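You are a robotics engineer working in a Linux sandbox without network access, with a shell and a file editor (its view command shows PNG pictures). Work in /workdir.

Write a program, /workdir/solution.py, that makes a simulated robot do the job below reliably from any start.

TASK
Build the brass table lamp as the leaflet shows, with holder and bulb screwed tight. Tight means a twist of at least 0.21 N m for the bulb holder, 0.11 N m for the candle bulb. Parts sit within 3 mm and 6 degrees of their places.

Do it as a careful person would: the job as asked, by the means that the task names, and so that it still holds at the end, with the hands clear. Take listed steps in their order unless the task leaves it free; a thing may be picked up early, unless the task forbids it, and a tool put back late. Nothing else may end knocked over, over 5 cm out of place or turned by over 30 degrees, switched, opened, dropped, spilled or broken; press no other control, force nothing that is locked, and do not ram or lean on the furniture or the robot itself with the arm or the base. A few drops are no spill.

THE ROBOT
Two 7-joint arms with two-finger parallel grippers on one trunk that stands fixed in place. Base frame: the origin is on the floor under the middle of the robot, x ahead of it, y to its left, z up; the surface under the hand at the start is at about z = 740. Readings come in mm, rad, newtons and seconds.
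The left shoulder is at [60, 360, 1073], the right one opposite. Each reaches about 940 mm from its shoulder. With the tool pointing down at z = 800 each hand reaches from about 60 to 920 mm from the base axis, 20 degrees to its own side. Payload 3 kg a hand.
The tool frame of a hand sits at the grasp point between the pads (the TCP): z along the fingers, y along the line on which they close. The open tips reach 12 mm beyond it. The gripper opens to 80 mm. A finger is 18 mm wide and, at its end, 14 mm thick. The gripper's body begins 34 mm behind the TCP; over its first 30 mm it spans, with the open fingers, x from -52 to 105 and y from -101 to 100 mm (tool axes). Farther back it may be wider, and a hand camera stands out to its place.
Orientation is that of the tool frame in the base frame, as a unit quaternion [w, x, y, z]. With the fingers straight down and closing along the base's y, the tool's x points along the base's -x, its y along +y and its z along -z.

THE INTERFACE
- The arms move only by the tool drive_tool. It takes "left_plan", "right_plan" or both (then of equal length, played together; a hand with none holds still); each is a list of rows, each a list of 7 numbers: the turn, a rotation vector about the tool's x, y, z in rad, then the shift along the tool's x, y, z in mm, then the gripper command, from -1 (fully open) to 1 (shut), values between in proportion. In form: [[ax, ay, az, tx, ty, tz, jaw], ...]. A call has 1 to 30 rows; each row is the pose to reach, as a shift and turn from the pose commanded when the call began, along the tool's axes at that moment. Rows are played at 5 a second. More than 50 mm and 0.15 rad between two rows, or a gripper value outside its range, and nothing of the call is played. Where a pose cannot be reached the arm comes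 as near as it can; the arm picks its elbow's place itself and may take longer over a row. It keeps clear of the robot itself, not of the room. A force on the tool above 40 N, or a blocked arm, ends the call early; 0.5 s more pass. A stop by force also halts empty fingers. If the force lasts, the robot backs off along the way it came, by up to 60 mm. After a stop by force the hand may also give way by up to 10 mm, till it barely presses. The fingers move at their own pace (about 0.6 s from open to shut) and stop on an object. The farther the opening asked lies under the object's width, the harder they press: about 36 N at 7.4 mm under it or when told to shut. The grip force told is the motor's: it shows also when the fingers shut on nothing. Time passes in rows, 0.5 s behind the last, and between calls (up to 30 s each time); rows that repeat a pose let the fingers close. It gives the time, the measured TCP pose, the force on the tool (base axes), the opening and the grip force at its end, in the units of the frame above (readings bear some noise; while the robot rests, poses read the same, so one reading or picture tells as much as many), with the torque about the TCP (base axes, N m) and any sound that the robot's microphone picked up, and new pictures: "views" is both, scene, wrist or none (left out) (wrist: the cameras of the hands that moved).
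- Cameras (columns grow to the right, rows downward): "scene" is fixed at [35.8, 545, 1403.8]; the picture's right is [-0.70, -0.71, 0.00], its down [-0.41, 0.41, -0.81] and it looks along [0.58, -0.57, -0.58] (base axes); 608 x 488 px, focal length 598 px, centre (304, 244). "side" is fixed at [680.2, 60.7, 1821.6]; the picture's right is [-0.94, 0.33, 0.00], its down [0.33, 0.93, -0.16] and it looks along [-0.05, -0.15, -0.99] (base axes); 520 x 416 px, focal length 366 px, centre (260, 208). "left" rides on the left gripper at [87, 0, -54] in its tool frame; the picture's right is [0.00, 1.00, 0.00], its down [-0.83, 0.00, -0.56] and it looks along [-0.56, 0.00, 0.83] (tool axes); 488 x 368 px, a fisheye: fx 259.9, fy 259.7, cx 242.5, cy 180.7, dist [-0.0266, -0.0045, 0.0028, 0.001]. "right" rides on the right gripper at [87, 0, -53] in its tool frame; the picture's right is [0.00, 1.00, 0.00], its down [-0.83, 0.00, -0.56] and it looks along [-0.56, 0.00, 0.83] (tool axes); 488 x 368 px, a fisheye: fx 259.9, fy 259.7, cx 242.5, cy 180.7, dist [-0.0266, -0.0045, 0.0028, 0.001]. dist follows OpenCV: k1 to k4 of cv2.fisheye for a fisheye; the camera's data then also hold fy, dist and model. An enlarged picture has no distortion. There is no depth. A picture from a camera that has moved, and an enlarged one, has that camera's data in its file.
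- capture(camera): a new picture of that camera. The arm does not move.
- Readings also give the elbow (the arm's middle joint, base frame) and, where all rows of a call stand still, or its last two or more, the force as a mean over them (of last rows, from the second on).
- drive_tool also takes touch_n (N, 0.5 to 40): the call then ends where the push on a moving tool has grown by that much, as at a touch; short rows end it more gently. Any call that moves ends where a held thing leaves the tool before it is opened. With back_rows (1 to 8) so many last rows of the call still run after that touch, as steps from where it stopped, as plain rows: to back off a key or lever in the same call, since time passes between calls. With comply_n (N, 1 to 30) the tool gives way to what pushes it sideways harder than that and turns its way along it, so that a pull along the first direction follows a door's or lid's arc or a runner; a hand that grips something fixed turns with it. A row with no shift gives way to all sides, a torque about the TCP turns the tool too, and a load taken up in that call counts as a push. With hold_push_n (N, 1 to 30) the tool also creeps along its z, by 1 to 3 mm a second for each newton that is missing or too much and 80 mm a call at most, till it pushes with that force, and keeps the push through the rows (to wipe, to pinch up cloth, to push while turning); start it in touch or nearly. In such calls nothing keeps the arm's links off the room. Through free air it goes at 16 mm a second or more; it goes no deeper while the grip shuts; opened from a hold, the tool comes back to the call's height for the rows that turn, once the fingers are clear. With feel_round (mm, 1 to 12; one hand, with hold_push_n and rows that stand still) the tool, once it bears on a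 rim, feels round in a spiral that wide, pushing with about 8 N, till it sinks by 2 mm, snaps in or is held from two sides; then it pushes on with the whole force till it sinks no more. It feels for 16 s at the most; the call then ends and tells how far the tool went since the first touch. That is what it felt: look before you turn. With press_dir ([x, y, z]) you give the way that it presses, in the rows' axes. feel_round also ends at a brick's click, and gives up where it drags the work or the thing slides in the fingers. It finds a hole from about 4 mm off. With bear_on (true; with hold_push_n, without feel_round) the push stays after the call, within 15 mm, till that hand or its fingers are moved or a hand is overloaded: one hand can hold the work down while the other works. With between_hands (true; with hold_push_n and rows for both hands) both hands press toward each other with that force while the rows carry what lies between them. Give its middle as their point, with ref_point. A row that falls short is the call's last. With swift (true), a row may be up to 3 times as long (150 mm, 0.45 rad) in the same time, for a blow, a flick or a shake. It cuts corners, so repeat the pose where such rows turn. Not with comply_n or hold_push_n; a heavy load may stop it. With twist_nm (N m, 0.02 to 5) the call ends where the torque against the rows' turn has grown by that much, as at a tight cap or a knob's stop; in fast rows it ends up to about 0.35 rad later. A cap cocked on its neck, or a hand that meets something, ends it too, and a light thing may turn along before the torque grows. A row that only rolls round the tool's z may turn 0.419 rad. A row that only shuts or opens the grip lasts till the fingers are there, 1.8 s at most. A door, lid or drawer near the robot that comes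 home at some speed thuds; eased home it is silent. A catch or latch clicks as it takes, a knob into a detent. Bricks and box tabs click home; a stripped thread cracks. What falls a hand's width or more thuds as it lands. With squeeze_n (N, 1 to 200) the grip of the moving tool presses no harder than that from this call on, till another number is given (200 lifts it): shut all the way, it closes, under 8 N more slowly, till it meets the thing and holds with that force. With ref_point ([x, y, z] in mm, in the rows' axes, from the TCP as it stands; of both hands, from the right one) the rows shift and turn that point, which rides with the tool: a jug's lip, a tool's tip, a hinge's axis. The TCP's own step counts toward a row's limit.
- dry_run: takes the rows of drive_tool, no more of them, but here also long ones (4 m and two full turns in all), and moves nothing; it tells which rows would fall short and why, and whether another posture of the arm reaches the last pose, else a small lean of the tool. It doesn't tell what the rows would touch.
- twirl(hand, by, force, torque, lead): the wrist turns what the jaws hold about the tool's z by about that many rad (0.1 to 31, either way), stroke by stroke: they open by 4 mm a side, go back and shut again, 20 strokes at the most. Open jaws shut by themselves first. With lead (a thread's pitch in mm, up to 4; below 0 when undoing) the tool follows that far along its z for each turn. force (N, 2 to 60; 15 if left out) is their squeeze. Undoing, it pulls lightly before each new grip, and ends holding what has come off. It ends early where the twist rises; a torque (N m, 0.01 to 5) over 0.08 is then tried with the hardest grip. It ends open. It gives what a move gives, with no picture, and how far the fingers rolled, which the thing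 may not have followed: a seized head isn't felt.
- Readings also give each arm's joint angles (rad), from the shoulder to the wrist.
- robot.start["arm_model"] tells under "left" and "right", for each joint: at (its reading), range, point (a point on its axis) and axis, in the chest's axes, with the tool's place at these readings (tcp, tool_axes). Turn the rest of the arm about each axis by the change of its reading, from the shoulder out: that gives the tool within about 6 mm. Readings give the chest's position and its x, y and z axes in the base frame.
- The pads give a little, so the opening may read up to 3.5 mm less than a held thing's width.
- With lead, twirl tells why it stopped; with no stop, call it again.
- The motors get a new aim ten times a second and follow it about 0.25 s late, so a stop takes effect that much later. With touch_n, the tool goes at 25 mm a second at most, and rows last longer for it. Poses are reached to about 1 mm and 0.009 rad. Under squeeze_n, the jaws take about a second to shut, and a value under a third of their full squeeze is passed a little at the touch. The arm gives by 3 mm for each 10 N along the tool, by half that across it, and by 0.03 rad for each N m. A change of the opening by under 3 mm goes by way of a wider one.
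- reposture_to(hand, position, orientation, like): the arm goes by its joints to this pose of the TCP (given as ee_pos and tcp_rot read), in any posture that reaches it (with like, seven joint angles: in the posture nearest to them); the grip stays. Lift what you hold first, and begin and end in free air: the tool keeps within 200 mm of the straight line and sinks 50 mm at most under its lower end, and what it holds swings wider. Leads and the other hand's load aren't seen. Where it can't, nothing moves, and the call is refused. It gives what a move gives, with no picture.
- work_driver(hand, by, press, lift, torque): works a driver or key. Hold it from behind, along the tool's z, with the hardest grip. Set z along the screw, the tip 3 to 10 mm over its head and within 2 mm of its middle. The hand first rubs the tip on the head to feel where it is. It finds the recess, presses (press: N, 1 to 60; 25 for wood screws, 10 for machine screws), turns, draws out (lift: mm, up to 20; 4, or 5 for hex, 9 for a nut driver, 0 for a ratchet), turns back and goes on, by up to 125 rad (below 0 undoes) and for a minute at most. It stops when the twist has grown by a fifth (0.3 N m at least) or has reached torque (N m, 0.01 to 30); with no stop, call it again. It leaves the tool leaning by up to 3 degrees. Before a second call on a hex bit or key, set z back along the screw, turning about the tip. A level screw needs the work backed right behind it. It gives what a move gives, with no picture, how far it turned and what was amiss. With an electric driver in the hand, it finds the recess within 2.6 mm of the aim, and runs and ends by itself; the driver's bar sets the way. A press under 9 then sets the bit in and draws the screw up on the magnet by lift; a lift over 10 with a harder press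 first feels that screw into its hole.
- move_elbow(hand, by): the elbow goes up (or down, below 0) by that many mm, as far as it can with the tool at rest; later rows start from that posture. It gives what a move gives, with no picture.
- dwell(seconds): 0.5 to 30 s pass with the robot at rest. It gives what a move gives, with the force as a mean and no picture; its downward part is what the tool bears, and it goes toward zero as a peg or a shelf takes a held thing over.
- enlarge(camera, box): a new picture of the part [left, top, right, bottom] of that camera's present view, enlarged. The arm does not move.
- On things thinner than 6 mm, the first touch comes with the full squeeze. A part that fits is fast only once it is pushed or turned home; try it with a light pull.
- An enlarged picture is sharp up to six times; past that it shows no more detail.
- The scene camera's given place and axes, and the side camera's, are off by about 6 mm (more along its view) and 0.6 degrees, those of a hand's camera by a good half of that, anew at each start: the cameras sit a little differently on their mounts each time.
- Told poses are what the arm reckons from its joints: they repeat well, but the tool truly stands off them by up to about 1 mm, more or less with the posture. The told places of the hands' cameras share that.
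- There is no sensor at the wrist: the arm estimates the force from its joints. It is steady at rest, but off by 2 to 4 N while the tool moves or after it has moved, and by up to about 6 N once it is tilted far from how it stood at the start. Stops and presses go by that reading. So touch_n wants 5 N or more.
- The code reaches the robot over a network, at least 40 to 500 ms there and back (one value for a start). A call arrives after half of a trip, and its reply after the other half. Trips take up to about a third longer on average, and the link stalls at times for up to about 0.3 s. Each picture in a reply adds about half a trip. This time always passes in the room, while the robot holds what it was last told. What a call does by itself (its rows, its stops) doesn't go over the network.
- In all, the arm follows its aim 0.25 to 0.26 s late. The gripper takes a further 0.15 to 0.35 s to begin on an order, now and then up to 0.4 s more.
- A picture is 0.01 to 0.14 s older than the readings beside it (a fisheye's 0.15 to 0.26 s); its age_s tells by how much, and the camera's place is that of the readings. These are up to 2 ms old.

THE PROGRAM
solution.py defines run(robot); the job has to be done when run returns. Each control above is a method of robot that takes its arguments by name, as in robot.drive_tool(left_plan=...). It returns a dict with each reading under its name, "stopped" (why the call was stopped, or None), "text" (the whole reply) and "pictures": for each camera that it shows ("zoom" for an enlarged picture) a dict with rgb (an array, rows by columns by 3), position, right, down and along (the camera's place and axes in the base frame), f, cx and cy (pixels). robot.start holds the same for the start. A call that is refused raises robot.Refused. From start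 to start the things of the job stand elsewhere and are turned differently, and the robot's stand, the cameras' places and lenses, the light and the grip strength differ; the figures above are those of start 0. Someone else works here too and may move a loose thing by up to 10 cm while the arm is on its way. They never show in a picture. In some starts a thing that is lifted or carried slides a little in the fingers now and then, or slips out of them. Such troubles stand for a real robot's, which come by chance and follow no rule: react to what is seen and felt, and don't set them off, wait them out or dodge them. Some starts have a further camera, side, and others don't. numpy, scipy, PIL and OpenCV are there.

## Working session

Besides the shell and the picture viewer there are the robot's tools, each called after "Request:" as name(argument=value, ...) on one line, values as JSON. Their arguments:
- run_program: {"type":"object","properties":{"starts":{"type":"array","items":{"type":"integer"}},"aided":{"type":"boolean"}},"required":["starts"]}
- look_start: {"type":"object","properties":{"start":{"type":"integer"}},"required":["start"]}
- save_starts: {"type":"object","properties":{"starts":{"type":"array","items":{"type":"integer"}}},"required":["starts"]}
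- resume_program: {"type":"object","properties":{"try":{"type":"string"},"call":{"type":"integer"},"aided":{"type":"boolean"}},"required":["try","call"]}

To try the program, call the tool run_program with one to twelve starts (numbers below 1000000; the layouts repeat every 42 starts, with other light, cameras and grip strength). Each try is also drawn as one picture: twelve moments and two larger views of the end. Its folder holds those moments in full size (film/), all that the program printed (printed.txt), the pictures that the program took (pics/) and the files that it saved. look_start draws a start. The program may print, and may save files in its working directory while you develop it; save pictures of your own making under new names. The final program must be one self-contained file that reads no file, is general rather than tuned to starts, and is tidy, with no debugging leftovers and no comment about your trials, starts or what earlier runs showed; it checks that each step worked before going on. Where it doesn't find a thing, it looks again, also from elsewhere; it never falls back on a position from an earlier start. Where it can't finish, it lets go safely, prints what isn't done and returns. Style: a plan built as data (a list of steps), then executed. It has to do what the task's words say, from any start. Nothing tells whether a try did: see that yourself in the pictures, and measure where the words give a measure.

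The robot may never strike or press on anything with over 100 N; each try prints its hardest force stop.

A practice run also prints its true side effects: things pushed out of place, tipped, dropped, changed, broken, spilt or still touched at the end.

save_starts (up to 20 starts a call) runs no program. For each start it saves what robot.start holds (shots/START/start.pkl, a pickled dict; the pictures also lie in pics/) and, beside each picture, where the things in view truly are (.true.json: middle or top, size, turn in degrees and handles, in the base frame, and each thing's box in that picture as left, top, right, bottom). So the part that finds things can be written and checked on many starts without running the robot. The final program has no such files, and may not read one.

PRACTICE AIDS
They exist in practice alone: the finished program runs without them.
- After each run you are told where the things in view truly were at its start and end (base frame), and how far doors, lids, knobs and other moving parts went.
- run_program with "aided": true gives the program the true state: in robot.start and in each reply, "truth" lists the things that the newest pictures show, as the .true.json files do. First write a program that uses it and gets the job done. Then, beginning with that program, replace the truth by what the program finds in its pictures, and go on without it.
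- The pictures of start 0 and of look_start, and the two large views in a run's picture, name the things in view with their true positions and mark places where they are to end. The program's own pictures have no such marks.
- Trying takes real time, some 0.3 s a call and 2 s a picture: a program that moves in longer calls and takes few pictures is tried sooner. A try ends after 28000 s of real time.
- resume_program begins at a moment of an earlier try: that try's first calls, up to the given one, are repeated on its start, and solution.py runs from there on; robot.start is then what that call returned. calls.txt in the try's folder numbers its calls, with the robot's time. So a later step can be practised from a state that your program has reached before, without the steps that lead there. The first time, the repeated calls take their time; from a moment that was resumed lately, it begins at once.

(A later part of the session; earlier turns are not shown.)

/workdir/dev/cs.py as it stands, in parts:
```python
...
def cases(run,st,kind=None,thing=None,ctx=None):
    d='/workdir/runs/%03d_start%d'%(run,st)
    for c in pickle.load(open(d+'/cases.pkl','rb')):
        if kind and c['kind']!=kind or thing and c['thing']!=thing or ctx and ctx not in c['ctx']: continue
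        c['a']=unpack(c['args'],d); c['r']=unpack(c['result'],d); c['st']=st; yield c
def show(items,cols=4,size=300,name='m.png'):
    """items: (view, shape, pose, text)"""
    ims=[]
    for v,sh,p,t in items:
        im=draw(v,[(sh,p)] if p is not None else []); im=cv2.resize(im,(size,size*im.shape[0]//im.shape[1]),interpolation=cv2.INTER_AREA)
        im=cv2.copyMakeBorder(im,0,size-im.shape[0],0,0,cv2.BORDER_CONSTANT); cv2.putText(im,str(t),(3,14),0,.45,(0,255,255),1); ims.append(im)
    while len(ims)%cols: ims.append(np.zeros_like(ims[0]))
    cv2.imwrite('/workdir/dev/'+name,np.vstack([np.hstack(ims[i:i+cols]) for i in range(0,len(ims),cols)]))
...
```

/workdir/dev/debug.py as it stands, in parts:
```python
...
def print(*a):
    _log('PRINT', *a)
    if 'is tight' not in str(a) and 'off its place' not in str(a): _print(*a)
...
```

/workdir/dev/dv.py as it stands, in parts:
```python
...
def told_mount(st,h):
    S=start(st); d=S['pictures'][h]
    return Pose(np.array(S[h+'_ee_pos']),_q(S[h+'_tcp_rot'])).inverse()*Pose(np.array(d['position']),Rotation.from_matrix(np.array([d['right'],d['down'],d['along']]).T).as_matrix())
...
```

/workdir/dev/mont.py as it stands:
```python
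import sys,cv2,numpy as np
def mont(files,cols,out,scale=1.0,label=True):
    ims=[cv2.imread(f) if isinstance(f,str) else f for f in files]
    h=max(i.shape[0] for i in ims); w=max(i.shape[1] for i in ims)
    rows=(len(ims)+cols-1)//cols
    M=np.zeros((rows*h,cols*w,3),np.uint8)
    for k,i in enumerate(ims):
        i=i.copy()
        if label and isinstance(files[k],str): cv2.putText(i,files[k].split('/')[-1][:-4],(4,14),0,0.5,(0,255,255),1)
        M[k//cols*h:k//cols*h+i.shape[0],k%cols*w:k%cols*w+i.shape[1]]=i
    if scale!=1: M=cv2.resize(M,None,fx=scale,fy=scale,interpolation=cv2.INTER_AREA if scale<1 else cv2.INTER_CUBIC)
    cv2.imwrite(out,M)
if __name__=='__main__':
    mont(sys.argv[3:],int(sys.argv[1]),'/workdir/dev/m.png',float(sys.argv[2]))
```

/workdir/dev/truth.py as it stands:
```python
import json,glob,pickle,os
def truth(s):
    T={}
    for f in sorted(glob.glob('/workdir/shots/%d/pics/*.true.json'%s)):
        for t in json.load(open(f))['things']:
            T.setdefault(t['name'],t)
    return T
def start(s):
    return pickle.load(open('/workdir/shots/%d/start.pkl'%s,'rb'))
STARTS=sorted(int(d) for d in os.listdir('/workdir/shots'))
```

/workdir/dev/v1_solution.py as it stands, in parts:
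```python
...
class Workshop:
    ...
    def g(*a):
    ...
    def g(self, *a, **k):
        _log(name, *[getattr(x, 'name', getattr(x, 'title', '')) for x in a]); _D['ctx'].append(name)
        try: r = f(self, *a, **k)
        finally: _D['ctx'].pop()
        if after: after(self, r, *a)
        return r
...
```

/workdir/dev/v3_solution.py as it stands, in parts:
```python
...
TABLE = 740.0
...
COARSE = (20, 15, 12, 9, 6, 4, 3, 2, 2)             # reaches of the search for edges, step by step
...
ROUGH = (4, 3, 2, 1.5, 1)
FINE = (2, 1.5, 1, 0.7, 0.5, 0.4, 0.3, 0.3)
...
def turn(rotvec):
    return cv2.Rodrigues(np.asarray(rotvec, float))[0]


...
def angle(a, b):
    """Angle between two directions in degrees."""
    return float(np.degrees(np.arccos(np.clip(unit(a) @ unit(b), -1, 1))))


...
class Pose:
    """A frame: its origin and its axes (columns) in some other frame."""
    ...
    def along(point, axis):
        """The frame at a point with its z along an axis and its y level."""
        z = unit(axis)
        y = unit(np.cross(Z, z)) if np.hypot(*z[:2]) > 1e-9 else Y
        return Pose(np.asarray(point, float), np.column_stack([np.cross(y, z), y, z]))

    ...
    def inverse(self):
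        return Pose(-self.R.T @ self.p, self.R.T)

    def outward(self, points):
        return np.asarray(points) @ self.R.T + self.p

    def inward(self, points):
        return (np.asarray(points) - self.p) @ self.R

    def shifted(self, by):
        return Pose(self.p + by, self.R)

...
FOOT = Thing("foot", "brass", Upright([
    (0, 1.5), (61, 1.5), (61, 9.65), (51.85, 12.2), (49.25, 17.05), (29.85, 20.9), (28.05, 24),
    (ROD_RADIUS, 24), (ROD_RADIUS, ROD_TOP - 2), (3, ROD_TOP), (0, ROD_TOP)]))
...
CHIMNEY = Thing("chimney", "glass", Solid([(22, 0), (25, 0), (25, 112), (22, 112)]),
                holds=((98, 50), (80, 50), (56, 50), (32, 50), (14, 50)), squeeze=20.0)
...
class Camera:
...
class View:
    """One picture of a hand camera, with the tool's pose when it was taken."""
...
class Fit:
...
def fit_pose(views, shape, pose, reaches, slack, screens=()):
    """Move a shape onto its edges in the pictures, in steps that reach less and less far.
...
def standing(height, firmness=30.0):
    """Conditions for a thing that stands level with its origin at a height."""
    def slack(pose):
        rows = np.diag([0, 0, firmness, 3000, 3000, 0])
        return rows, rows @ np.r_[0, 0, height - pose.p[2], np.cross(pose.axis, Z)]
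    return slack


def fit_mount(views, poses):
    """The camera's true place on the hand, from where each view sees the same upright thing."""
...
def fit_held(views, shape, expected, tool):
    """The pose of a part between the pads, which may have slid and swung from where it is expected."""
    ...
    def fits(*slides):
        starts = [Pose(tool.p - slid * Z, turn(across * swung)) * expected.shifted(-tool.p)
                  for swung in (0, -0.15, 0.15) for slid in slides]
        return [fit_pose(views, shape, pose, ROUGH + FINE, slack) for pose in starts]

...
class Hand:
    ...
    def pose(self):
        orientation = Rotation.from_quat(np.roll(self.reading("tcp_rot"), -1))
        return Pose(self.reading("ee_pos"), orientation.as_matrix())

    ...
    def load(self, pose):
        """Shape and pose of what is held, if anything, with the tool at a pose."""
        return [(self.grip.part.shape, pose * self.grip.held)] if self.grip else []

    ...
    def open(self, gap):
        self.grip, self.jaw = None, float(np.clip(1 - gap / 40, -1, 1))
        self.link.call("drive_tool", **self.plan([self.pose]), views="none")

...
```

View /workdir/dev/m.png

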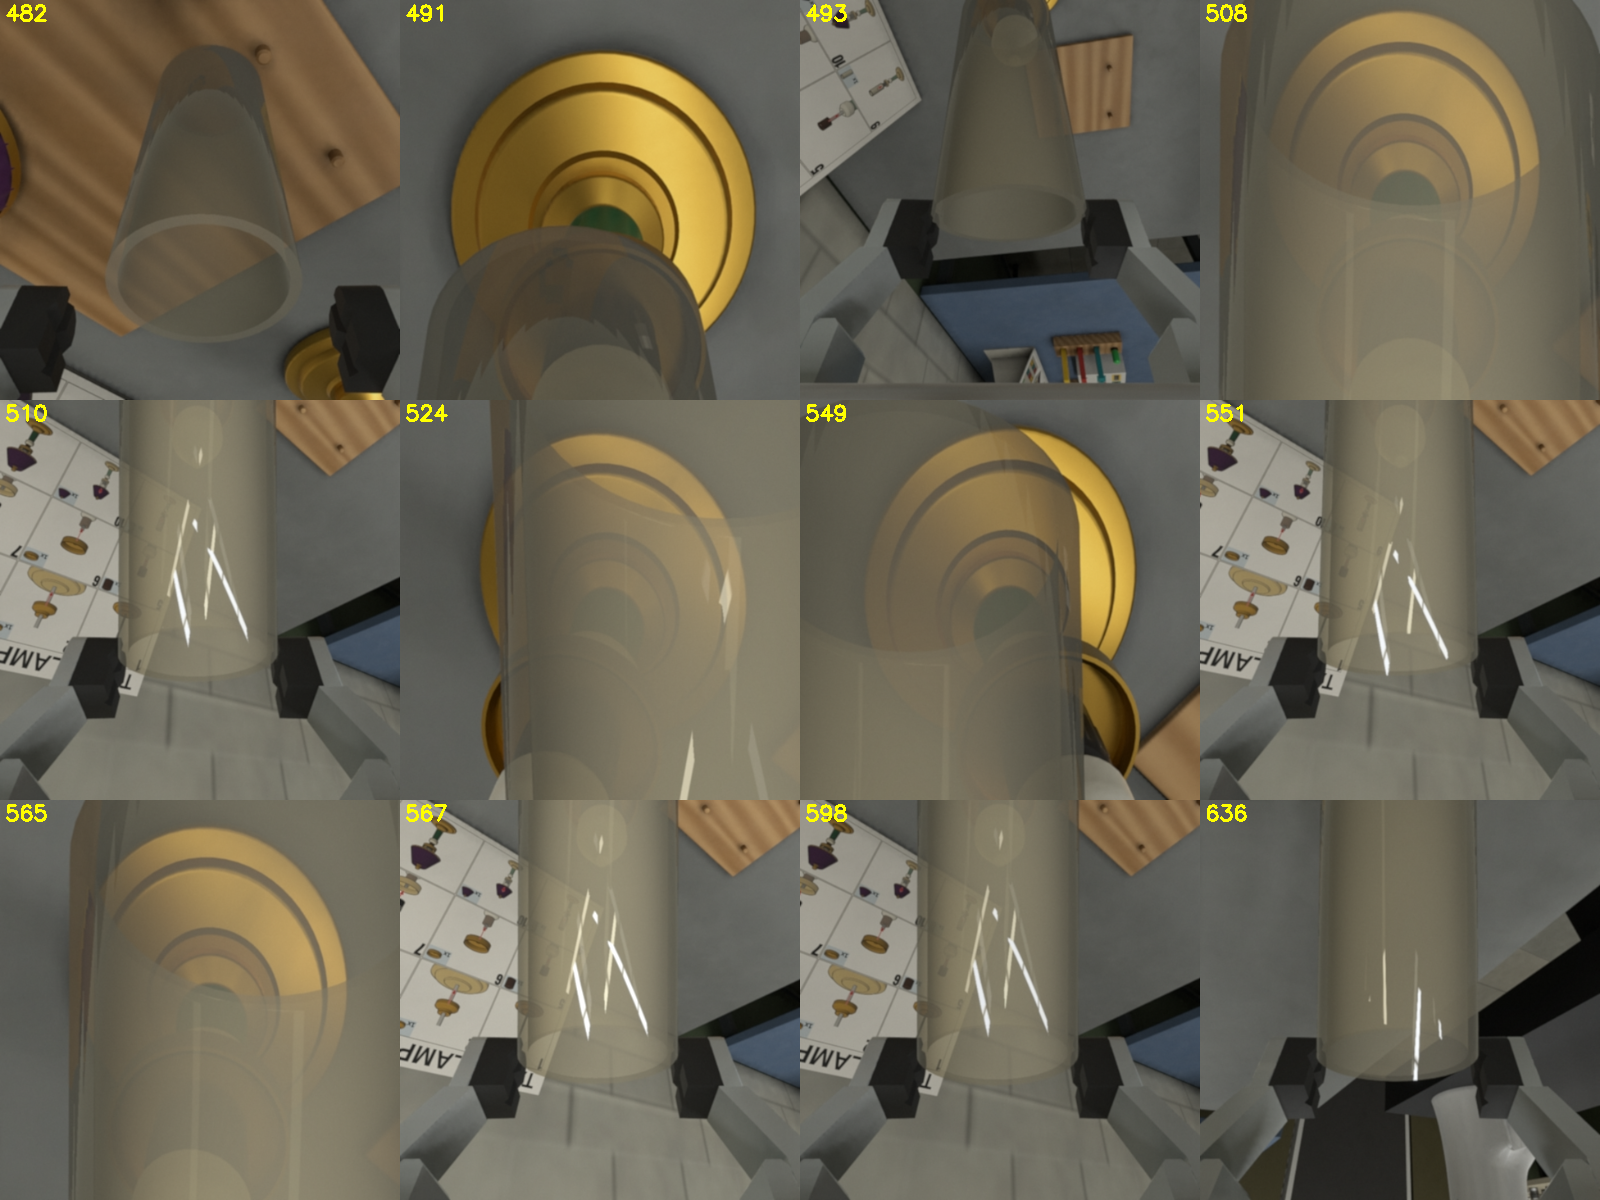

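```bash
cd /workdir/dev; export OMP_NUM_THREADS=1; cat dv.py | head -70; cat ../runs/037_start373/pics/000_right.json; cat debug.py | head -90
```

```text
# dev helpers: load the program's source and saved views
import glob,json,sys,os,time
sys.path.insert(0,'/workdir/dev')
exec(''.join(open(f).read() for f in sorted(glob.glob('/workdir/dev/src/*.py'))))
from truth import truth,start
from mont import mont
np.set_printoptions(precision=2,suppress=True,linewidth=170)
def _q(q): return Rotation.from_quat([q[1],q[2],q[3],q[0]]).as_matrix()
import functools
@functools.cache
def told_mount(st,h):
    S=start(st); d=S['pictures'][h]
    return Pose(np.array(S[h+'_ee_pos']),_q(S[h+'_tcp_rot'])).inverse()*Pose(np.array(d['position']),Rotation.from_matrix(np.array([d['right'],d['down'],d['along']]).T).as_matrix())
def loadview(path,hand=None,mount=None):
    d=json.load(open(path+'.json')); d['rgb']=cv2.imread(path+'.png')[:,:,::-1].copy(); s=d['state']
    if hand is None: hand=min(('left','right'),key=lambda h:abs(np.linalg.norm(np.array(s[h+'_ee_pos'])-d['position'])-102))
    tool=Pose(np.array(s[hand+'_ee_pos']),_q(s[hand+'_tcp_rot']))
    cam=Pose(np.array(d['position']),Rotation.from_matrix(np.array([d['right'],d['down'],d['along']]).T).as_matrix())
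    told=told_mount(int(path.split('_start')[1].split('/')[0]),hand)
    v=View(d,Camera(told) if mount is None else mount[hand],tool,s[hand+'_finger_gap']); v.hand=hand; v.state=s
    return v
def draw(view,items,k=1,box=None):
    im=cv2.resize(view.rgb[:,:,::-1],None,fx=k,fy=k,interpolation=cv2.INTER_CUBIC)
    for shape,pose in items:
        p,t=shape.edges(pose.inward(view.camera.p)); p=pose.outward(p); uv=view.project(p); ok=view.sees(p,uv)
        for q,o in zip(uv,ok):
            if abs(q).max()<1e4: cv2.circle(im,(int((q[0]*k-.5)*16),int((q[1]*k-.5)*16)),14,(0,0,255) if o else (255,128,0),-1,cv2.LINE_AA,4)
    return im
import pickle
def mounts(s):
    M=pickle.load(open('/workdir/dev/mounts.pkl','rb')); return {h:Camera(Pose(*M[s,h]) if (s,h) in M else told_mount(s,h)) for h in('left','right')}
def crop(view,im,shape,pose,k=1,size=400,pad=1.25):
    uv=view.project(pose.outward(shape.corners))*k; c=(uv.max(0)+uv.min(0))/2; w=(uv.max(0)-uv.min(0)).max()*pad
    A=np.array([[size/w,0,size/2-c[0]*size/w],[0,size/w,size/2-c[1]*size/w]]); return cv2.warpAffine(im,A,(size,size),flags=cv2.INTER_CUBIC)

def robust(match, reach):
    return np.sqrt(match.weights / (1 + (match.misses / (0.6 * reach)) ** 2))
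SURV={int(d.split('start')[1]):d for d in sorted(glob.glob('/workdir/runs/01[34]_start*'))}
def survey_views(s,pre='s'):
    M=mounts(s); vs=[loadview('%s/%s%d_%s'%(SURV[s],pre,i,h),h,M) for i in range(4) for h in('left','right')]
    for h in M: M[h].grey=table_grey([v for v in vs if v.hand==h])
    return vs
{"position": [527.9, -216.7, 1123.7], "right": [-0.0001, 1.0, -0.0002], "down": [0.8273, 0.0002, 0.5619], "along": [0.5619, -0.0001, -0.8273], "f": 259.9, "cx": 242.5, "cy": 180.7, "fy": 259.7, "dist": [-0.0266, -0.0045, 0.0028, 0.001], "model": "fisheye", "age_s": 0.23}

# ================= development logging (not part of the final program)
import pickle, time, traceback, functools
np.set_printoptions(precision=1, suppress=True, linewidth=200)
_D = dict(n=0, t=0, truth={}, cases=[], depth=0, log=None, ctx=[])
_NAMES = {'foot': 'lamp foot', 'collar': 'lamp collar', 'column': 'fluted column', 'bead': 'china bead', 'sleeve': 'wooden sleeve', 'cup': 'brass cup', 'bulb': 'candle bulb', 'chimney': 'glass chimney', 'shade': 'pleated shade'}
_ALL = (FOOT, LEAFLET, PARTS_BOARD, PEG_BOARD) + PARTS
def _log(*a):
    if _D['log'] is None: _D['log'] = open('log.txt', 'w')
    _D['log'].write('%4d %6.1f ' % (_D['n'], _D['t']) + ' '.join(str(x) for x in a) + '\n'); _D['log'].flush()
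_print = print
def print(*a):
    _log('PRINT', *a)
    if 'is tight' not in str(a) and 'off its place' not in str(a): _print(*a)
def _tr(thing): return _D['truth'].get(_NAMES.get(thing.name, thing.name))
def _cmp(thing, pose):
    t = _tr(thing); m = pose.outward(thing.shape.middle)
    s = '%s at %s tilt %.1f' % (thing.name, m, angle(pose.axis, Z))
    return s + (' | err %s true tilt %s' % (m - t['centre'], t['tilt']) if t else '')
_call = Link.call
def call(self, control, **a):
    r = _call(self, control, **a)
    _D['n'] += 1; _D['t'] = r.get('time_s', _D['t'])
    for t in r.get('truth', []) or []: _D['truth'][t['name']] = t
    extra = ' | '.join(l for l in r['text'].split('\n') if l and not l.startswith(('left_', 'right_', 'chest', 'time_s', 'stops so far')) and 'joints allow' not in l)
    if control in ('drive_tool', 'twirl', 'reposture_to') and (extra or control == 'twirl' or 'hold_push_n' in a or 'squeeze_n' in a):
        h = a.get('hand') or ('left' if 'left_plan' in a else 'right')
        _log('  ', control, {k: v for k, v in a.items() if not k.endswith('plan') and k not in ('views', 'like', 'orientation', 'position')}, r[h + '_ee_pos'], 'F', r[h + '_ft_force'], 'gap', r[h + '_finger_gap'], extra[:260])
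    if control == 'dry_run' and 'every row' not in extra: _log('   dry', extra[:120])
    return r
Link.call = call
_view = Hand.view
def view(self, picture):
    v = _view(self, picture)
    v.meta = dict(n=_D['n'], hand=self.name, pic={k: x for k, x in picture.items() if k != 'rgb'}, tool=(v.tool.p, v.tool.R), gap=v.gap, zoom='dist' not in picture)
    return v
Hand.view = view
def _pack(x):
    if isinstance(x, View): return ('View', dict(x.meta, mount=(x.source.mount.p, x.source.mount.R), grey=x.source.grey))
    if isinstance(x, Pose): return ('Pose', (x.p, x.R))
    if isinstance(x, Fit): return ('Fit', (x.pose.p, x.pose.R, x.score))
    if isinstance(x, Thing): return ('Thing', x.name)
    if isinstance(x, (Solid, Sheet)): return ('Shape', next(t.name for t in _ALL if t.shape is x))
    if isinstance(x, (list, tuple)): return ('List', [_pack(y) for y in x])
    return ('Raw', None if callable(x) else x)
def _spy(name):
    f = globals()[name]
    def g(*a):
        _D['depth'] += 1; t0 = time.process_time()
        try: r = f(*a)
        finally: _D['depth'] -= 1
        if _D['depth'] == 0:
            th = a[1] if isinstance(a[1], Thing) else next(t for t in _ALL if t.shape is a[1])
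            _D['cases'].append(dict(kind=name, ctx=list(_D['ctx']), n=_D['n'], thing=th.name, args=_pack(a), result=_pack(r), truth=_tr(th)))
            best = r if isinstance(r, Fit) else (r[0] if r else None)
            if name != 'match_outline' or best.score < 0.3:
                _log('  ', name, '%.1fs' % (time.process_time() - t0), *(['score %.2f' % best.score, _cmp(th, best.pose)] if best else [th.name, 'none']))
        return r
    globals()[name] = g
for _n in ('identify', 'fit_pose', 'sightings', 'match_outline', 'fit_held') + tuple(n for n in ('fit_mounted',) if n in globals()): _spy(_n)
def _trace(cls, name, after=None):
    f = getattr(cls, name)
    def g(self, *a, **k):
        _log(name, *[getattr(x, 'name', getattr(x, 'title', '')) for x in a]); _D['ctx'].append(name)
        try: r = f(self, *a, **k)
        finally: _D['ctx'].pop()
        if after: after(self, r, *a)
        return r
    setattr(cls, name, g)
def _held(self, r, hand):
    _log('   held', hand.grip.held.outward(hand.grip.part.shape.middle), 'axis deg', np.degrees(hand.grip.held.axis[:2]), 'gap', hand.gap, 'j', np.degrees(hand.reading('joint angles')).round())
for _n in ('do', 'survey', 'calibrate', 'confirm', 'grasp', 'make_room', 'put_down', 'measure_foot', 'inspect', 'back_off', 'let_go', 'recheck'): _trace(Workshop, _n)
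_trace(Workshop, 'measure_grip', _held)
_trace(Hand, 'unwind', lambda s, r: _log('   unwound', s.name, s.pose.p, np.degrees(s.reading('joint angles')).round()))
_trace(Hand, 'sink', lambda s, r, g, l: _log('   sunk', s.pose.p, r, 'short %.1f' % (s.pose.p[2] - g.p[2]), 'F', s.reading('ft_force')))
_nudge = Hand.nudge
def nudge(self, d):
    r = _nudge(self, d); y = ''
    if self.grip and _D['truth']:
        self.link.call('capture', camera='scene'); y = 'part %s foot %s holder %s tool %.1f' % (_tr(self.grip.part)['yaw'], _tr(FOOT)['yaw'], _tr(HOLDER)['yaw'], self.yaw(self.pose))
    _log('   nudge', r, self.gap, y); return r
Hand.nudge = nudge
_choose = choose_pick
def choose_pick(hands, part, pose, goal, obstacles, *rest):
    t0 = time.process_time(); r = _choose(hands, part, pose, goal, obstacles, *rest)
    if r:
        h, g, tool = r
        _log('   pick %.1fs' % (time.process_time() - t0), h.name, tool.p, 'yaw %.0f lean %.0f' % (h.yaw(tool), angle(tool.axis, -Z)), 'held', g.held.outward(part.shape.middle), np.degrees(g.held.axis[:2]), 'open', g.opening, 'gaps', np.sort(obstacles.gaps(h, tool, g.opening))[:3])
    else: _log('   pick none %.1fs' % (time.process_time() - t0))
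```

```bash
cd /workdir/dev; export OMP_NUM_THREADS=1; cat > t60.py <<'E'
from cs import *
d='/workdir/runs/037_start373/pics/'
told=told_mount(37,'right')
def lv(i,gap=49):
    p=json.load(open(d+'%s.json'%i)); p['rgb']=cv2.imread(d+'%s.png'%i)[:,:,::-1].copy()
    cam=Pose(np.array(p['position']),Rotation.from_matrix(np.array([p['right'],p['down'],p['along']]).T).as_matrix())
    return View(p,Camera(told),cam*told.inverse(),gap)
if __name__=='__main__':
    print(told.p)
    items=[]
    for i in ('482_zoom','491_zoom','493_zoom','508_zoom','510_zoom','551_zoom','567_zoom','598_zoom','636_zoom'):
        v=lv(i); print(i,'tool',v.tool.p,'axis',v.tool.axis,'x',v.tool.R[:,0],'lean %.1f'%angle(v.tool.axis,-Z),v.focal,v.centre)
        if i in('482_zoom','491_zoom','508_zoom'): continue
        best=[]
        for tilt in range(-90,91,10):
            for h in (98,104,110):
                axis=turn(Y*np.radians(tilt))@-Z; held=Pose.along(3*Z-h*axis,axis)
                f=fit_pose([v],CHIMNEY.shape,v.tool*held,ROUGH+FINE,free); s=v.tool.inverse()*f.pose
                best.append((f.score,tilt,h,s))
        best.sort(key=lambda b:-b[0])
        for sc,tilt,h,s in best[:3]:
            print('   %.2f start %d %d'%(sc,tilt,h),'tilt %.1f'%np.degrees(np.arctan2(-s.axis[0],-s.axis[2])),'tcp in part',s.inward(np.zeros(3)),'world tilt %.1f'%angle((v.tool*s).axis,Z),'bottom',(v.tool*s).p)
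        items.append((v,CHIMNEY.shape,v.tool*best[0][3],i))
    show(items,3,420)
E
python t60.py
```

```text
[ 86.2   -0.67 -51.7 ]
482_zoom tool [ 650.56 -314.71  878.82] axis [ 0.   -0.01 -1.  ] x [-0.64 -0.77  0.  ] lean 0.4 [498.2 498.2] [263.6 183.8]
491_zoom tool [ 721.95  -40.35 1106.41] axis [-0. -0. -1.] x [-0.18 -0.98  0.  ] lean 0.1 [1158.7 1158.7] [256.9 740.5]
493_zoom tool [ 720.53  -39.91 1108.03] axis [-0. -0. -1.] x [-0.17 -0.98  0.  ] lean 0.1 [368.9 368.9] [268.5 121.2]
   0.57 start 20 104 tilt 28.9 tcp in part [ 26.13   1.04 108.53] world tilt 29.3 bottom [ 724.07  -70.44 1000.7 ]
   0.50 start 30 110 tilt 28.9 tcp in part [ 12.32   2.65 108.51] world tilt 29.3 bottom [ 719.85  -82.12 1007.27]
   0.41 start 10 104 tilt 14.9 tcp in part [  3.83  -3.39 103.68] world tilt 15.1 bottom [ 724.07  -63.79 1007.07]
508_zoom tool [ 715.7   -45.17 1114.4 ] axis [ 0.15  0.17 -0.97] x [-0.75 -0.62 -0.22] lean 12.9 [929.9 929.9] [291.9 811.4]
510_zoom tool [ 714.75  -45.59 1112.95] axis [ 0.14  0.16 -0.98] x [-0.75 -0.62 -0.21] lean 12.5 [378.2 378.2] [254.6 164.3]
   0.35 start 50 110 tilt 39.1 tcp in part [-11.64   1.94 113.89] world tilt 26.8 bottom [ 670.06  -88.05 1016.45]
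   0.34 start 70 104 tilt 51.8 tcp in part [ -7.63   1.01 111.77] world tilt 39.4 bottom [ 654.71  -93.59 1031.44]
   0.33 start 60 104 tilt 49.4 tcp in part [ -8.04   1.1  111.34] world tilt 37.0 bottom [ 657.99  -92.25 1028.9 ]
551_zoom tool [ 716.86  -47.06 1112.43] axis [ 0.14  0.16 -0.98] x [-0.75 -0.62 -0.22] lean 12.6 [378.2 378.2] [254.6 164.3]
   0.35 start 40 98 tilt 50.4 tcp in part [  8.63  -4.09 100.58] world tilt 38.0 bottom [ 675.24  -83.03 1027.68]
   0.35 start 50 110 tilt 35.9 tcp in part [-11.85   1.69 112.33] world tilt 23.5 bottom [ 675.93  -84.68 1014.08]
   0.34 start 50 98 tilt 50.5 tcp in part [  8.79  -4.04 101.05] world tilt 38.1 bottom [ 674.97  -83.24 1027.33]
567_zoom tool [ 716.62  -46.5  1113.8 ] axis [ 0.15  0.16 -0.98] x [-0.75 -0.63 -0.21] lean 12.4 [378.2 378.2] [254.6 164.3]
   0.36 start 50 110 tilt 40.2 tcp in part [-11.92   1.85 114.79] world tilt 27.9 bottom [ 670.56  -91.08 1017.82]
   0.35 start 50 104 tilt 55.8 tcp in part [  9.19  -4.08 101.49] world tilt 43.5 bottom [ 669.58  -88.61 1033.71]
   0.35 start 50 98 tilt 55.8 tcp in part [  9.21  -4.09 101.43] world tilt 43.5 bottom [ 669.62  -88.57 1033.74]
598_zoom tool [ 716.91  -45.38 1113.04] axis [ 0.15  0.16 -0.98] x [-0.75 -0.63 -0.21] lean 12.4 [378.2 378.2] [254.6 164.3]
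   0.36 start 50 110 tilt 40.6 tcp in part [-12.     1.79 114.83] world tilt 28.4 bottom [ 669.92  -90.38 1017.64]
   0.34 start 50 98 tilt 56.0 tcp in part [  8.47  -4.07 102.03] world tilt 43.7 bottom [ 668.72  -87.97 1033.27]
   0.33 start 50 104 tilt 56.2 tcp in part [  8.72  -4.13 101.62] world tilt 43.9 bottom [ 668.84  -87.84 1033.62]
636_zoom tool [415.03  -5.84 871.62] axis [-0.14  0.17 -0.98] x [ 0.49 -0.85 -0.22] lean 12.8 [378.2 378.2] [254.6 164.3]
   0.38 start 60 110 tilt 53.8 tcp in part [  8.98  -3.51 113.75] world tilt 41.2 bottom [449.84 -64.32 779.96]
   0.36 start 60 98 tilt 53.8 tcp in part [ 9.04 -3.59 86.9 ] world tilt 41.3 bottom [441.47 -48.85 800.22]
   0.35 start 70 98 tilt 53.9 tcp in part [ 9.11 -3.49 83.49] world tilt 41.3 bottom [440.4  -46.85 802.77]
```

View /workdir/dev/m.png

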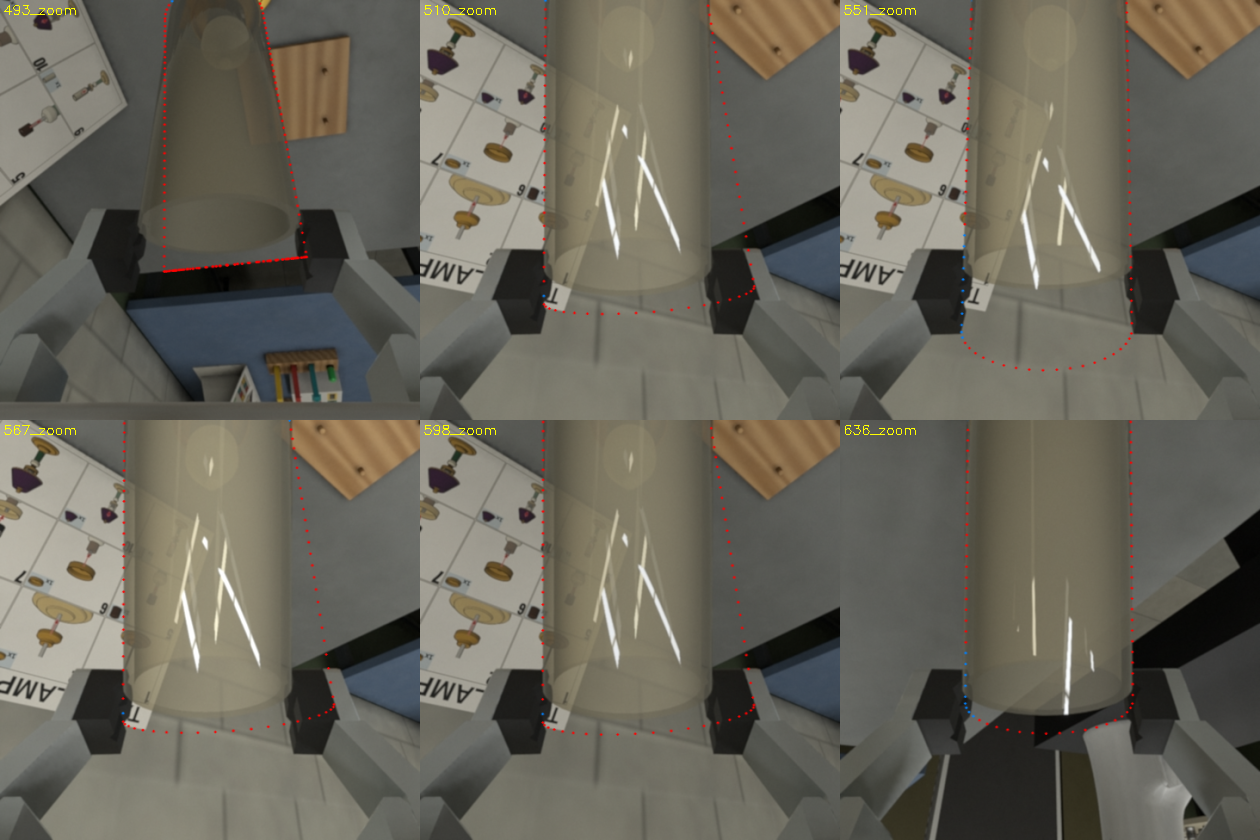

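```bash
cd /workdir/dev; cat > probe.py <<'E'
import pickle, numpy as np
def run(robot):
    out={}
    r=robot.capture(camera='right'); out['wide']=r
    st={k:v for k,v in r.items() if k not in('pictures',)}
    print({k:v for k,v in robot.start.items() if k.startswith('right_')})
    print([t for t in r.get('truth',[]) if 'chimney' in t['name'] or 'foot' in t['name']])
    out['zoom']=robot.enlarge(camera='right',box=[60,0,428,368])
    out['zoom2']=robot.enlarge(camera='right',box=[94,0,394,300])
    out['scene']=robot.capture(camera='scene')
    print([t for t in out['scene'].get('truth',[]) if 'chimney' in t['name']])
    out['start']=dict(robot.start)
    pickle.dump(out,open('probe.pkl','wb'))
E
cp probe.py ../solution.py
```

```text
(no output)
```

Request:
resume_program(try="037_start373", call=444, aided=true)

```text
start 373: the program ran to its end; ended at 1021 s after 4 calls; force stops 0; side effects: lamp chimney is still touched; picture: runs/038_start373/film.png
truly, at the start (base frame, mm): lamp foot middle [720.0, -41.0, 821.0], turned 130.0 degrees; lamp collar middle [487.0, 24.0, 751.0], turned -155.0 degrees; fluted column middle [538.0, 282.0, 768.0], turned 82.0 degrees; china bead middle [556.0, -54.0, 753.0], turned -1.0 degrees; wooden sleeve middle [605.0, 178.0, 760.0], turned -150.0 degrees; brass cup middle [583.0, -418.0, 756.0], turned -88.0 degrees; glass chimney middle [651.0, -315.0, 806.0], turned -136.0 degrees; pleated shade middle [797.0, -405.0, 795.0], turned -178.0 degrees; bulb holder middle [577.0, 14.0, 760.0], turned 144.0 degrees; candle bulb middle [522.0, -246.0, 775.0], turned -91.0 degrees; peg board middle [650.0, 150.0, 751.0], turned -90.0 degrees; parts board middle [711.0, -310.0, 754.0],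 turned -90.0 degrees
truly, at the end (base frame, mm): lamp foot middle [720.0, -40.0, 821.0], turned 126.0 degrees; lamp collar middle [721.0, -39.0, 775.0], turned 150.0 degrees; fluted column middle [720.0, -40.0, 814.0], turned 48.0 degrees; china bead middle [720.0, -39.0, 855.0], turned -4.0 degrees; wooden sleeve middle [720.0, -40.0, 878.0], turned -175.0 degrees; brass cup middle [721.0, -40.0, 895.0], turned -43.0 degrees; glass chimney middle [720.0, -54.0, 1044.0], turned -103.0 degrees; pleated shade middle [797.0, -405.0, 795.0], turned -178.0 degrees; bulb holder middle [720.0, -40.0, 912.0], turned 106.0 degrees; candle bulb middle [720.0, -40.0, 951.0], turned -70.0 degrees; leaflet middle [1007.0, -87.0, 873.0], turned -90.0 degrees; peg board middle [650.0, 150.0, 751.0], turned -90.0 degrees
{'right_ee_pos': [720.7, -39.9, 1107.3], 'right_tcp_rot': [-0.001, -0.643, 0.766, 0.001], 'right_ft_force': [0.8, -1.1, -0.4], 'right_torque': [0.18, 0.01, -0.11], 'right_finger_gap': 48.5, 'right_finger_force': 20.0, 'right_joint angles': [0.147, 0.696, 0.517, 1.033, -0.321, 1.487, -0.812], 'right_elbow': [309.0, -282.0, 1270.1]}
[{'name': 'lamp foot', 'centre': [720.0, -40.0, 821.0], 'size': [124.0, 124.0, 161.0], 'yaw': 126.0, 'tilt': 0, 'foot_top_z': [740.0, 901.0]}, {'name': 'glass chimney', 'centre': [720.0, -54.0, 1044.0], 'size': [50.0, 49.0, 112.0], 'yaw': -103.0, 'tilt': 15, 'foot_top_z': [982.0, 1106.0]}]
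[{'name': 'glass chimney', 'centre': [720.0, -54.0, 1044.0], 'size': [50.0, 49.0, 112.0], 'yaw': -103.0, 'tilt': 15, 'foot_top_z': [982.0, 1106.0]}]
```

```bash
cd /workdir/dev; export OMP_NUM_THREADS=1; cp v3_solution.py ../solution.py; cat > t61.py <<'E'
from cs import *
import t60
from t60 import lv
D='/workdir/runs/037_start373/pics/'
# told mount of this start
p=json.load(open(D+'000_right.json'))
P=pickle.load(open('/workdir/runs/038_start373/probe.pkl','rb'))
def campose(p): return Pose(np.array(p['position']),Rotation.from_matrix(np.array([p['right'],p['down'],p['along']]).T).as_matrix())
def toolpose(r): return Pose(np.array(r['right_ee_pos']),Rotation.from_quat(np.roll(r['right_tcp_rot'],-1)).as_matrix())
tool=toolpose(P['start']); told=tool.inverse()*campose(P['wide']['pictures']['right']); t60.told=told
print(told.p)
zs=sorted(os.path.basename(f)[:-4] for f in glob.glob(D+'*_zoom.png'))
views=[lv(z,80) for z in zs[:5]]
known=Pose.along([720,-41,TABLE],Z); fits=[]
for v in views:
    f=fit_pose([v],FOOT.shape,known,COARSE+(1.5,1),standing(TABLE,0.1)); fits.append(fit_pose([v],FOOT.shape,f.pose,FINE[2:],free))
print([round(f.score,2) for f in fits])
mount=fit_mount(views,[f.pose for f in fits]); print(mount.p)
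pickle.dump(((told.p,told.R),(mount.p,mount.R)),open('m373.pkl','wb'))
cam=Camera(mount); items=[]
v0=lv('493_zoom'); v0.source=cam
vs={'493':v0,'wide':View(P['wide']['pictures']['right'],cam,tool,48.5),'zoom':View(P['zoom']['pictures']['zoom'],cam,tool,48.5),'zoom2':View(P['zoom2']['pictures']['zoom'],cam,tool,48.5)}
for k,v in vs.items():
    for depth in (3,):
        held=Pose.along(depth*Z+98*Z,-Z)
        f=fit_held([v],CHIMNEY.shape,v.tool*held,v.tool)
        print(k,depth,'%.2f'%f.score,f.pose.outward(CHIMNEY.shape.middle),'tilt %.1f'%angle(f.pose.axis,Z),'bottom',f.pose.p, v.focal,v.centre)
    items.append((v,CHIMNEY.shape,f.pose,k))
show(items,4,400)
E
python t61.py
```

```text
[ 86.32  -0.42 -52.48]
[np.float64(0.59), np.float64(0.59), np.float64(0.56), np.float64(0.66), np.float64(0.64)]
[ 86.81   2.83 -50.53]
493 3 0.24 [ 720.32  -43.72 1057.25] tilt 12.1 bottom [ 719.88  -55.48 1002.5 ] [368.9 368.9] [268.5 121.2]
wide 3 0.23 [ 720.32  -43.87 1056.94] tilt 12.8 bottom [ 719.91  -56.27 1002.33] [259.9 259.7] [242.5 180.7]
zoom 3 0.24 [ 720.17  -43.8  1056.87] tilt 13.1 bottom [ 719.76  -56.44 1002.32] [203.9 203.9] [240.3 236.3]
zoom2 3 0.29 [ 720.33  -44.36 1062.04] tilt 7.3 bottom [ 719.61  -51.48 1006.49] [287.3 287.3] [240.3 307.9]
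```

View /workdir/dev/m.png

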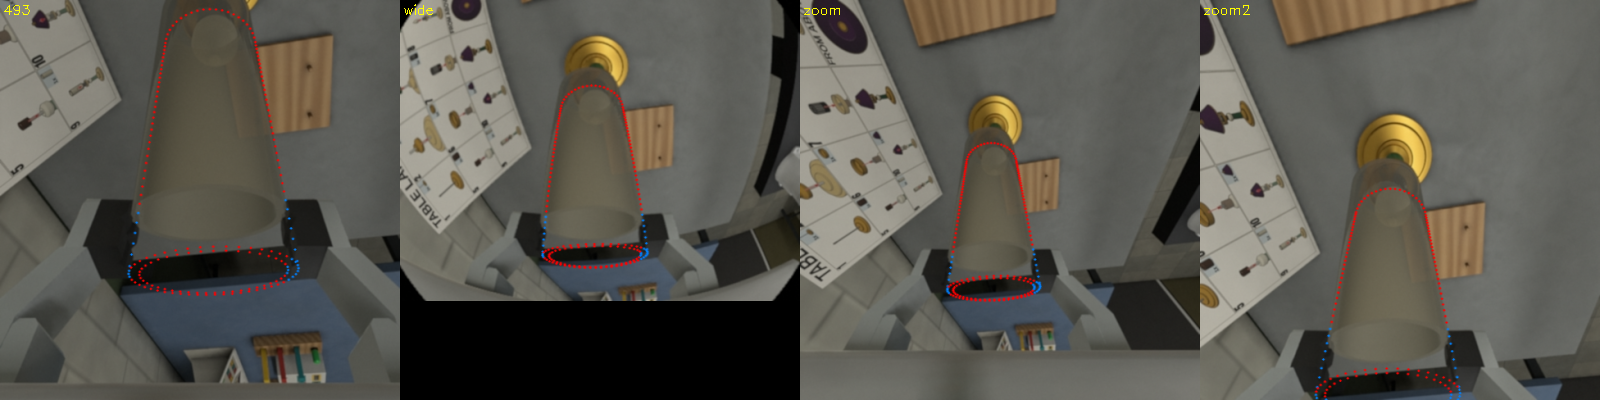

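```bash
cd /workdir/dev; export OMP_NUM_THREADS=1; cat > t62.py <<'E'
from cs import *
out=[]
for d in sorted(glob.glob('/workdir/runs/0*/cases.pkl')):
    run,st=os.path.basename(os.path.dirname(d)).split('_start'); run,st=int(run),int(st)
    try:
        for c in cases(run,st,'fit_held'):
            if len(c['a'])==4: out.append((run,st,c))
    except Exception as e: print(run,st,repr(e)[:60])
print(len(out))
import collections
by=collections.defaultdict(list)
for run,st,c in out:
    views,shape,exp,tool=c['a']; t=c['truth']; f=c['r']
    if not t: continue
    m=np.array(t['centre']); moved=m-exp.outward(shape.middle); err=f.pose.outward(shape.middle)-m
    by[c['thing']].append((f.score,np.linalg.norm(err)))
    if np.linalg.norm(moved)>4.5 or np.linalg.norm(err)>3.5:
        print(run,st,c['n'],c['thing'],'score %.2f'%f.score,'moved(tool)',moved@tool.R,'lean %.0f'%angle(tool.axis,-Z),'tilt exp %.0f true'%angle(exp.axis,Z),t['tilt'],'fit %.0f'%angle(f.pose.axis,Z),'err %.1f'%np.linalg.norm(err))
for k,v in by.items():
    v=np.array(v); g=v[v[:,1]<3]; print(k,len(v),len(g),'good scores',np.percentile(g[:,0],[0,5,25,50,100]))
E
python t62.py
```

```text
827
18 1 109 collar score 0.55 moved(tool) [ 1.6  -0.02  4.93] lean 10 tilt exp 0 true 9 fit 7 err 0.4
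19 18 653 chimney score 0.37 moved(tool) [-1.16  0.16 15.17] lean 60 tilt exp 0 true 17 fit 6 err 13.3
19 18 659 chimney score 0.42 moved(tool) [ 2.75  1.55 12.51] lean 54 tilt exp 0 true 12 fit 1 err 13.5
19 18 665 chimney score 0.42 moved(tool) [ 3.53  1.73 12.67] lean 53 tilt exp 0 true 11 fit 1 err 12.7
20 13 314 cup score 0.53 moved(tool) [ 2.24 -0.06  6.5 ] lean 10 tilt exp 0 true 1 fit 1 err 1.3
20 6 295 column score 0.73 moved(tool) [-4.66  0.02  2.29] lean 66 tilt exp 0 true 0 fit 0 err 1.4
21 20 207 column score 0.76 moved(tool) [-3.41  0.09  4.16] lean 80 tilt exp 0 true 11 fit 11 err 1.5
21 39 559 shade score 0.64 moved(tool) [-1.63  0.64 10.3 ] lean 0 tilt exp 0 true 1 fit 1 err 2.1
23 8 381 bead score 0.28 moved(tool) [-0.53 -0.53 -1.24] lean 50 tilt exp 110 true 110 fit 106 err 3.8
23 8 451 bead score 0.30 moved(tool) [-0.12 -0.42 -0.28] lean 50 tilt exp 110 true 110 fit 106 err 3.8
23 8 565 bead score 0.29 moved(tool) [-0.07 -0.41 -0.27] lean 51 tilt exp 109 true 109 fit 105 err 3.7
23 8 600 bead score 0.26 moved(tool) [-0.17  0.77 -0.65] lean 50 tilt exp 110 true 110 fit 107 err 3.5
23 8 634 bead score 0.30 moved(tool) [-0.23  0.33 -0.85] lean 50 tilt exp 110 true 110 fit 105 err 3.8
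23 8 675 bead score 0.28 moved(tool) [-1.15  0.14 -0.3 ] lean 50 tilt exp 110 true 110 fit 107 err 3.6
23 8 779 bead score 0.27 moved(tool) [ 0.07  0.2  -0.33] lean 50 tilt exp 110 true 110 fit 105 err 3.8
23 8 877 bead score 0.30 moved(tool) [-0.24  0.32 -0.08] lean 50 tilt exp 110 true 110 fit 106 err 3.6
23 8 909 bead score 0.30 moved(tool) [-0.53 -0.55 -0.89] lean 50 tilt exp 110 true 109 fit 106 err 3.7
23 8 1010 bead score 0.30 moved(tool) [ 0.74 -0.56 -0.63] lean 50 tilt exp 110 true 110 fit 106 err 4.5
23 8 1077 bead score 0.30 moved(tool) [-1.17  0.6  -0.94] lean 50 tilt exp 110 true 110 fit 107 err 3.6
23 8 1114 bead score 0.29 moved(tool) [-0.54 -0.11 -1.24] lean 50 tilt exp 110 true 110 fit 106 err 3.9
23 8 1149 bead score 0.28 moved(tool) [-0.4   0.65 -0.81] lean 50 tilt exp 110 true 110 fit 107 err 3.8
23 8 1186 bead score 0.29 moved(tool) [ 0.16 -0.09 -0.26] lean 50 tilt exp 110 true 110 fit 105 err 4.2
23 8 1253 bead score 0.30 moved(tool) [ 0.46 -0.51 -1.01] lean 50 tilt exp 110 true 110 fit 106 err 4.1
23 8 1361 bead score 0.28 moved(tool) [ 0.28  0.41 -0.24] lean 50 tilt exp 110 true 110 fit 106 err 3.9
23 8 1463 bead score 0.28 moved(tool) [-0.67  0.28 -0.11] lean 50 tilt exp 110 true 110 fit 105 err 3.6
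25 23 291 cup score 0.49 moved(tool) [ 0.86 -0.38  4.6 ] lean 0 tilt exp 0 true 0 fit 0 err 1.2
25 23 537 shade score 0.69 moved(tool) [8.44 0.33 1.31] lean 0 tilt exp 0 true 13 fit 13 err 1.1
25 33 618 shade score 0.61 moved(tool) [-1.21  0.62  9.1 ] lean 0 tilt exp 0 true 0 fit 0 err 1.2
33 31 829 bulb score 0.60 moved(tool) [ 3.72 -0.41  3.14] lean 50 tilt exp 90 true 92 fit 92 err 0.6
34 212 468 bulb holder score 0.13 moved(tool) [ 0.1  -0.2  -1.37] lean 90 tilt exp 0 true 1 fit 2 err 4.1
34 246 475 chimney score 0.37 moved(tool) [ 2.19 -0.35  4.88] lean 80 tilt exp 0 true 173 fit 7 err 1.4
34 246 570 shade score 0.14 moved(tool) [-0.62 -0.16 15.  ] lean 0 tilt exp 0 true 0 fit 4 err 3.3
34 246 584 shade score 0.27 moved(tool) [ 0.19 -0.22 12.5 ] lean 0 tilt exp 0 true 0 fit 3 err 2.5
collar 84 84 good scores [0.55 0.64 0.67 0.69 0.73]
column 94 94 good scores [0.27 0.47 0.76 0.82 0.9 ]
bead 127 98 good scores [0.21 0.26 0.48 0.53 0.82]
sleeve 91 91 good scores [0.65 0.71 0.79 0.84 0.92]
cup 89 89 good scores [0.42 0.51 0.56 0.6  0.72]
bulb holder 123 119 good scores [0.22 0.45 0.63 0.65 0.77]
bulb 80 80 good scores [0.4  0.45 0.55 0.58 0.68]
chimney 70 66 good scores [0.37 0.55 0.62 0.68 0.82]
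shade 69 68 good scores [0.27 0.52 0.61 0.64 0.74]
```

```bash
cd /workdir/dev; export OMP_NUM_THREADS=1; cp -r src src_v3; cat > t63.py <<'E'
from cs import *
import t60
from t60 import lv
P=pickle.load(open('/workdir/runs/038_start373/probe.pkl','rb'))
told,mount=[Pose(*m) for m in pickle.load(open('m373.pkl','rb'))]; t60.told=told; cam=Camera(mount)
tool=Pose(np.array(P['start']['right_ee_pos']),Rotation.from_quat(np.roll(P['start']['right_tcp_rot'],-1)).as_matrix())

def slipped(expected, tool, swung, slid):
    pads = tool.outward(6 * Z)
    return Pose(pads, turn(tool.R[:, 1] * np.radians(swung))) * expected.shifted(-pads - slid * Z)

def between_pads(start, shape, tool, firm=1):
    def slack(pose):
        rows = np.diag([0.3, 0.3*firm, 0.3, 15*firm, 15, 15*firm]) @ np.kron(np.eye(2), tool.R.T)
        return rows, rows @ np.r_[start.outward(shape.middle) - pose.outward(shape.middle), np.cross(pose.axis, start.axis)]
    return slack

def search(views, shape, expected, tool, firm=10, reaches=ROUGH, sw=8, sl=5):
    starts=[slipped(expected,tool,a,s) for a in range(-72,73,sw) for s in range(0,26,sl)]
    return sorted([fit_pose(views,shape,p,reaches,between_pads(p,shape,tool,firm)) for p in starts],key=lambda f:-f.score)
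def desc(f,tool):
    s=tool.inverse()*f.pose
    return '%.2f swing %.1f tcp in part %s'%(f.score,np.degrees(np.arctan2(-s.axis[0],-s.axis[2])),s.inward(6*Z))
if __name__=='__main__':
    vs={'wide':View(P['wide']['pictures']['right'],cam,tool,48.5)}
    for i in ('526_right','529_right','533_right','613_right','617_right','493_zoom','510_zoom'):
        vs[i]=lv(i,48.5); vs[i].source=cam
    items=[]
    for k,v in vs.items():
        held=Pose.along(101*Z,-Z); t0=time.time()
        fs=search([v],CHIMNEY.shape,v.tool*held,v.tool)
        print(k,'%.1fs'%(time.time()-t0),fs[0].pose.outward(CHIMNEY.shape.middle))
        for f in fs[:4]: print('    ',desc(f,v.tool))
        items.append((v,CHIMNEY.shape,fs[0].pose,k))
    show(items,4,440)
E
python t63.py
```

```text
wide 1.7s [ 719.31  -48.78 1060.66]
     0.48 swing 22.9 tcp in part [-7.54 -0.13 96.94]
     0.45 swing 16.0 tcp in part [ 0.11 -0.15 99.13]
     0.41 swing 24.2 tcp in part [-5.57  0.   96.75]
     0.40 swing 17.4 tcp in part [ 2.6   0.19 98.88]
526_right 1.7s [ 476.17 -463.02 1040.4 ]
     0.69 swing 59.5 tcp in part [ -5.52   0.12 116.22]
     0.69 swing 59.7 tcp in part [ -5.77   0.11 115.85]
     0.69 swing 59.0 tcp in part [ -5.56   0.14 116.16]
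     0.69 swing 59.1 tcp in part [ -5.72   0.12 115.84]
529_right 1.6s [ 474.82 -212.74 1039.94]
     0.63 swing 59.2 tcp in part [ -5.17   0.06 116.4 ]
     0.63 swing 58.7 tcp in part [ -5.21   0.04 116.34]
     0.62 swing 58.8 tcp in part [ -5.3    0.06 116.04]
     0.62 swing 59.4 tcp in part [ -5.43   0.07 116.04]
533_right 1.6s [ 663.56 -462.24 1037.79]
     0.67 swing 54.1 tcp in part [ -4.28   0.03 116.24]
     0.66 swing 54.0 tcp in part [ -4.     0.06 116.54]
     0.65 swing 54.4 tcp in part [ -3.97   0.07 116.56]
     0.61 swing 54.0 tcp in part [ -4.74   0.01 116.12]
613_right 1.6s [ 476.55 -304.31 1039.25]
     0.64 swing 57.2 tcp in part [ -3.93   0.01 116.39]
     0.64 swing 57.0 tcp in part [ -3.74   0.01 116.69]
     0.64 swing 57.7 tcp in part [ -3.84   0.02 116.71]
     0.63 swing 57.9 tcp in part [ -4.23   0.02 116.31]
617_right 1.6s [ 662.06  -53.05 1042.32]
     0.64 swing 56.9 tcp in part [ -3.46   0.04 116.81]
     0.63 swing 57.0 tcp in part [ -3.66   0.06 116.49]
     0.62 swing 57.3 tcp in part [ -3.3    0.05 116.86]
     0.49 swing 56.8 tcp in part [ -2.68   0.04 104.87]
493_zoom 1.5s [ 719.65  -47.54 1060.22]
     0.60 swing 22.6 tcp in part [-8.58 -0.27 96.92]
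     0.57 swing 15.5 tcp in part [-0.9  -0.47 99.28]
     0.56 swing 23.6 tcp in part [-6.52 -0.27 96.6 ]
     0.54 swing 16.1 tcp in part [-0.38 -0.32 99.3 ]
510_zoom 1.5s [ 690.67  -64.87 1056.06]
     0.50 swing 53.5 tcp in part [ -8.58   0.91 115.25]
     0.48 swing 55.7 tcp in part [ -5.13   0.65 110.37]
     0.48 swing 49.3 tcp in part [ -6.2    0.8  115.12]
     0.46 swing 54.2 tcp in part [ -7.35   0.98 116.34]
```

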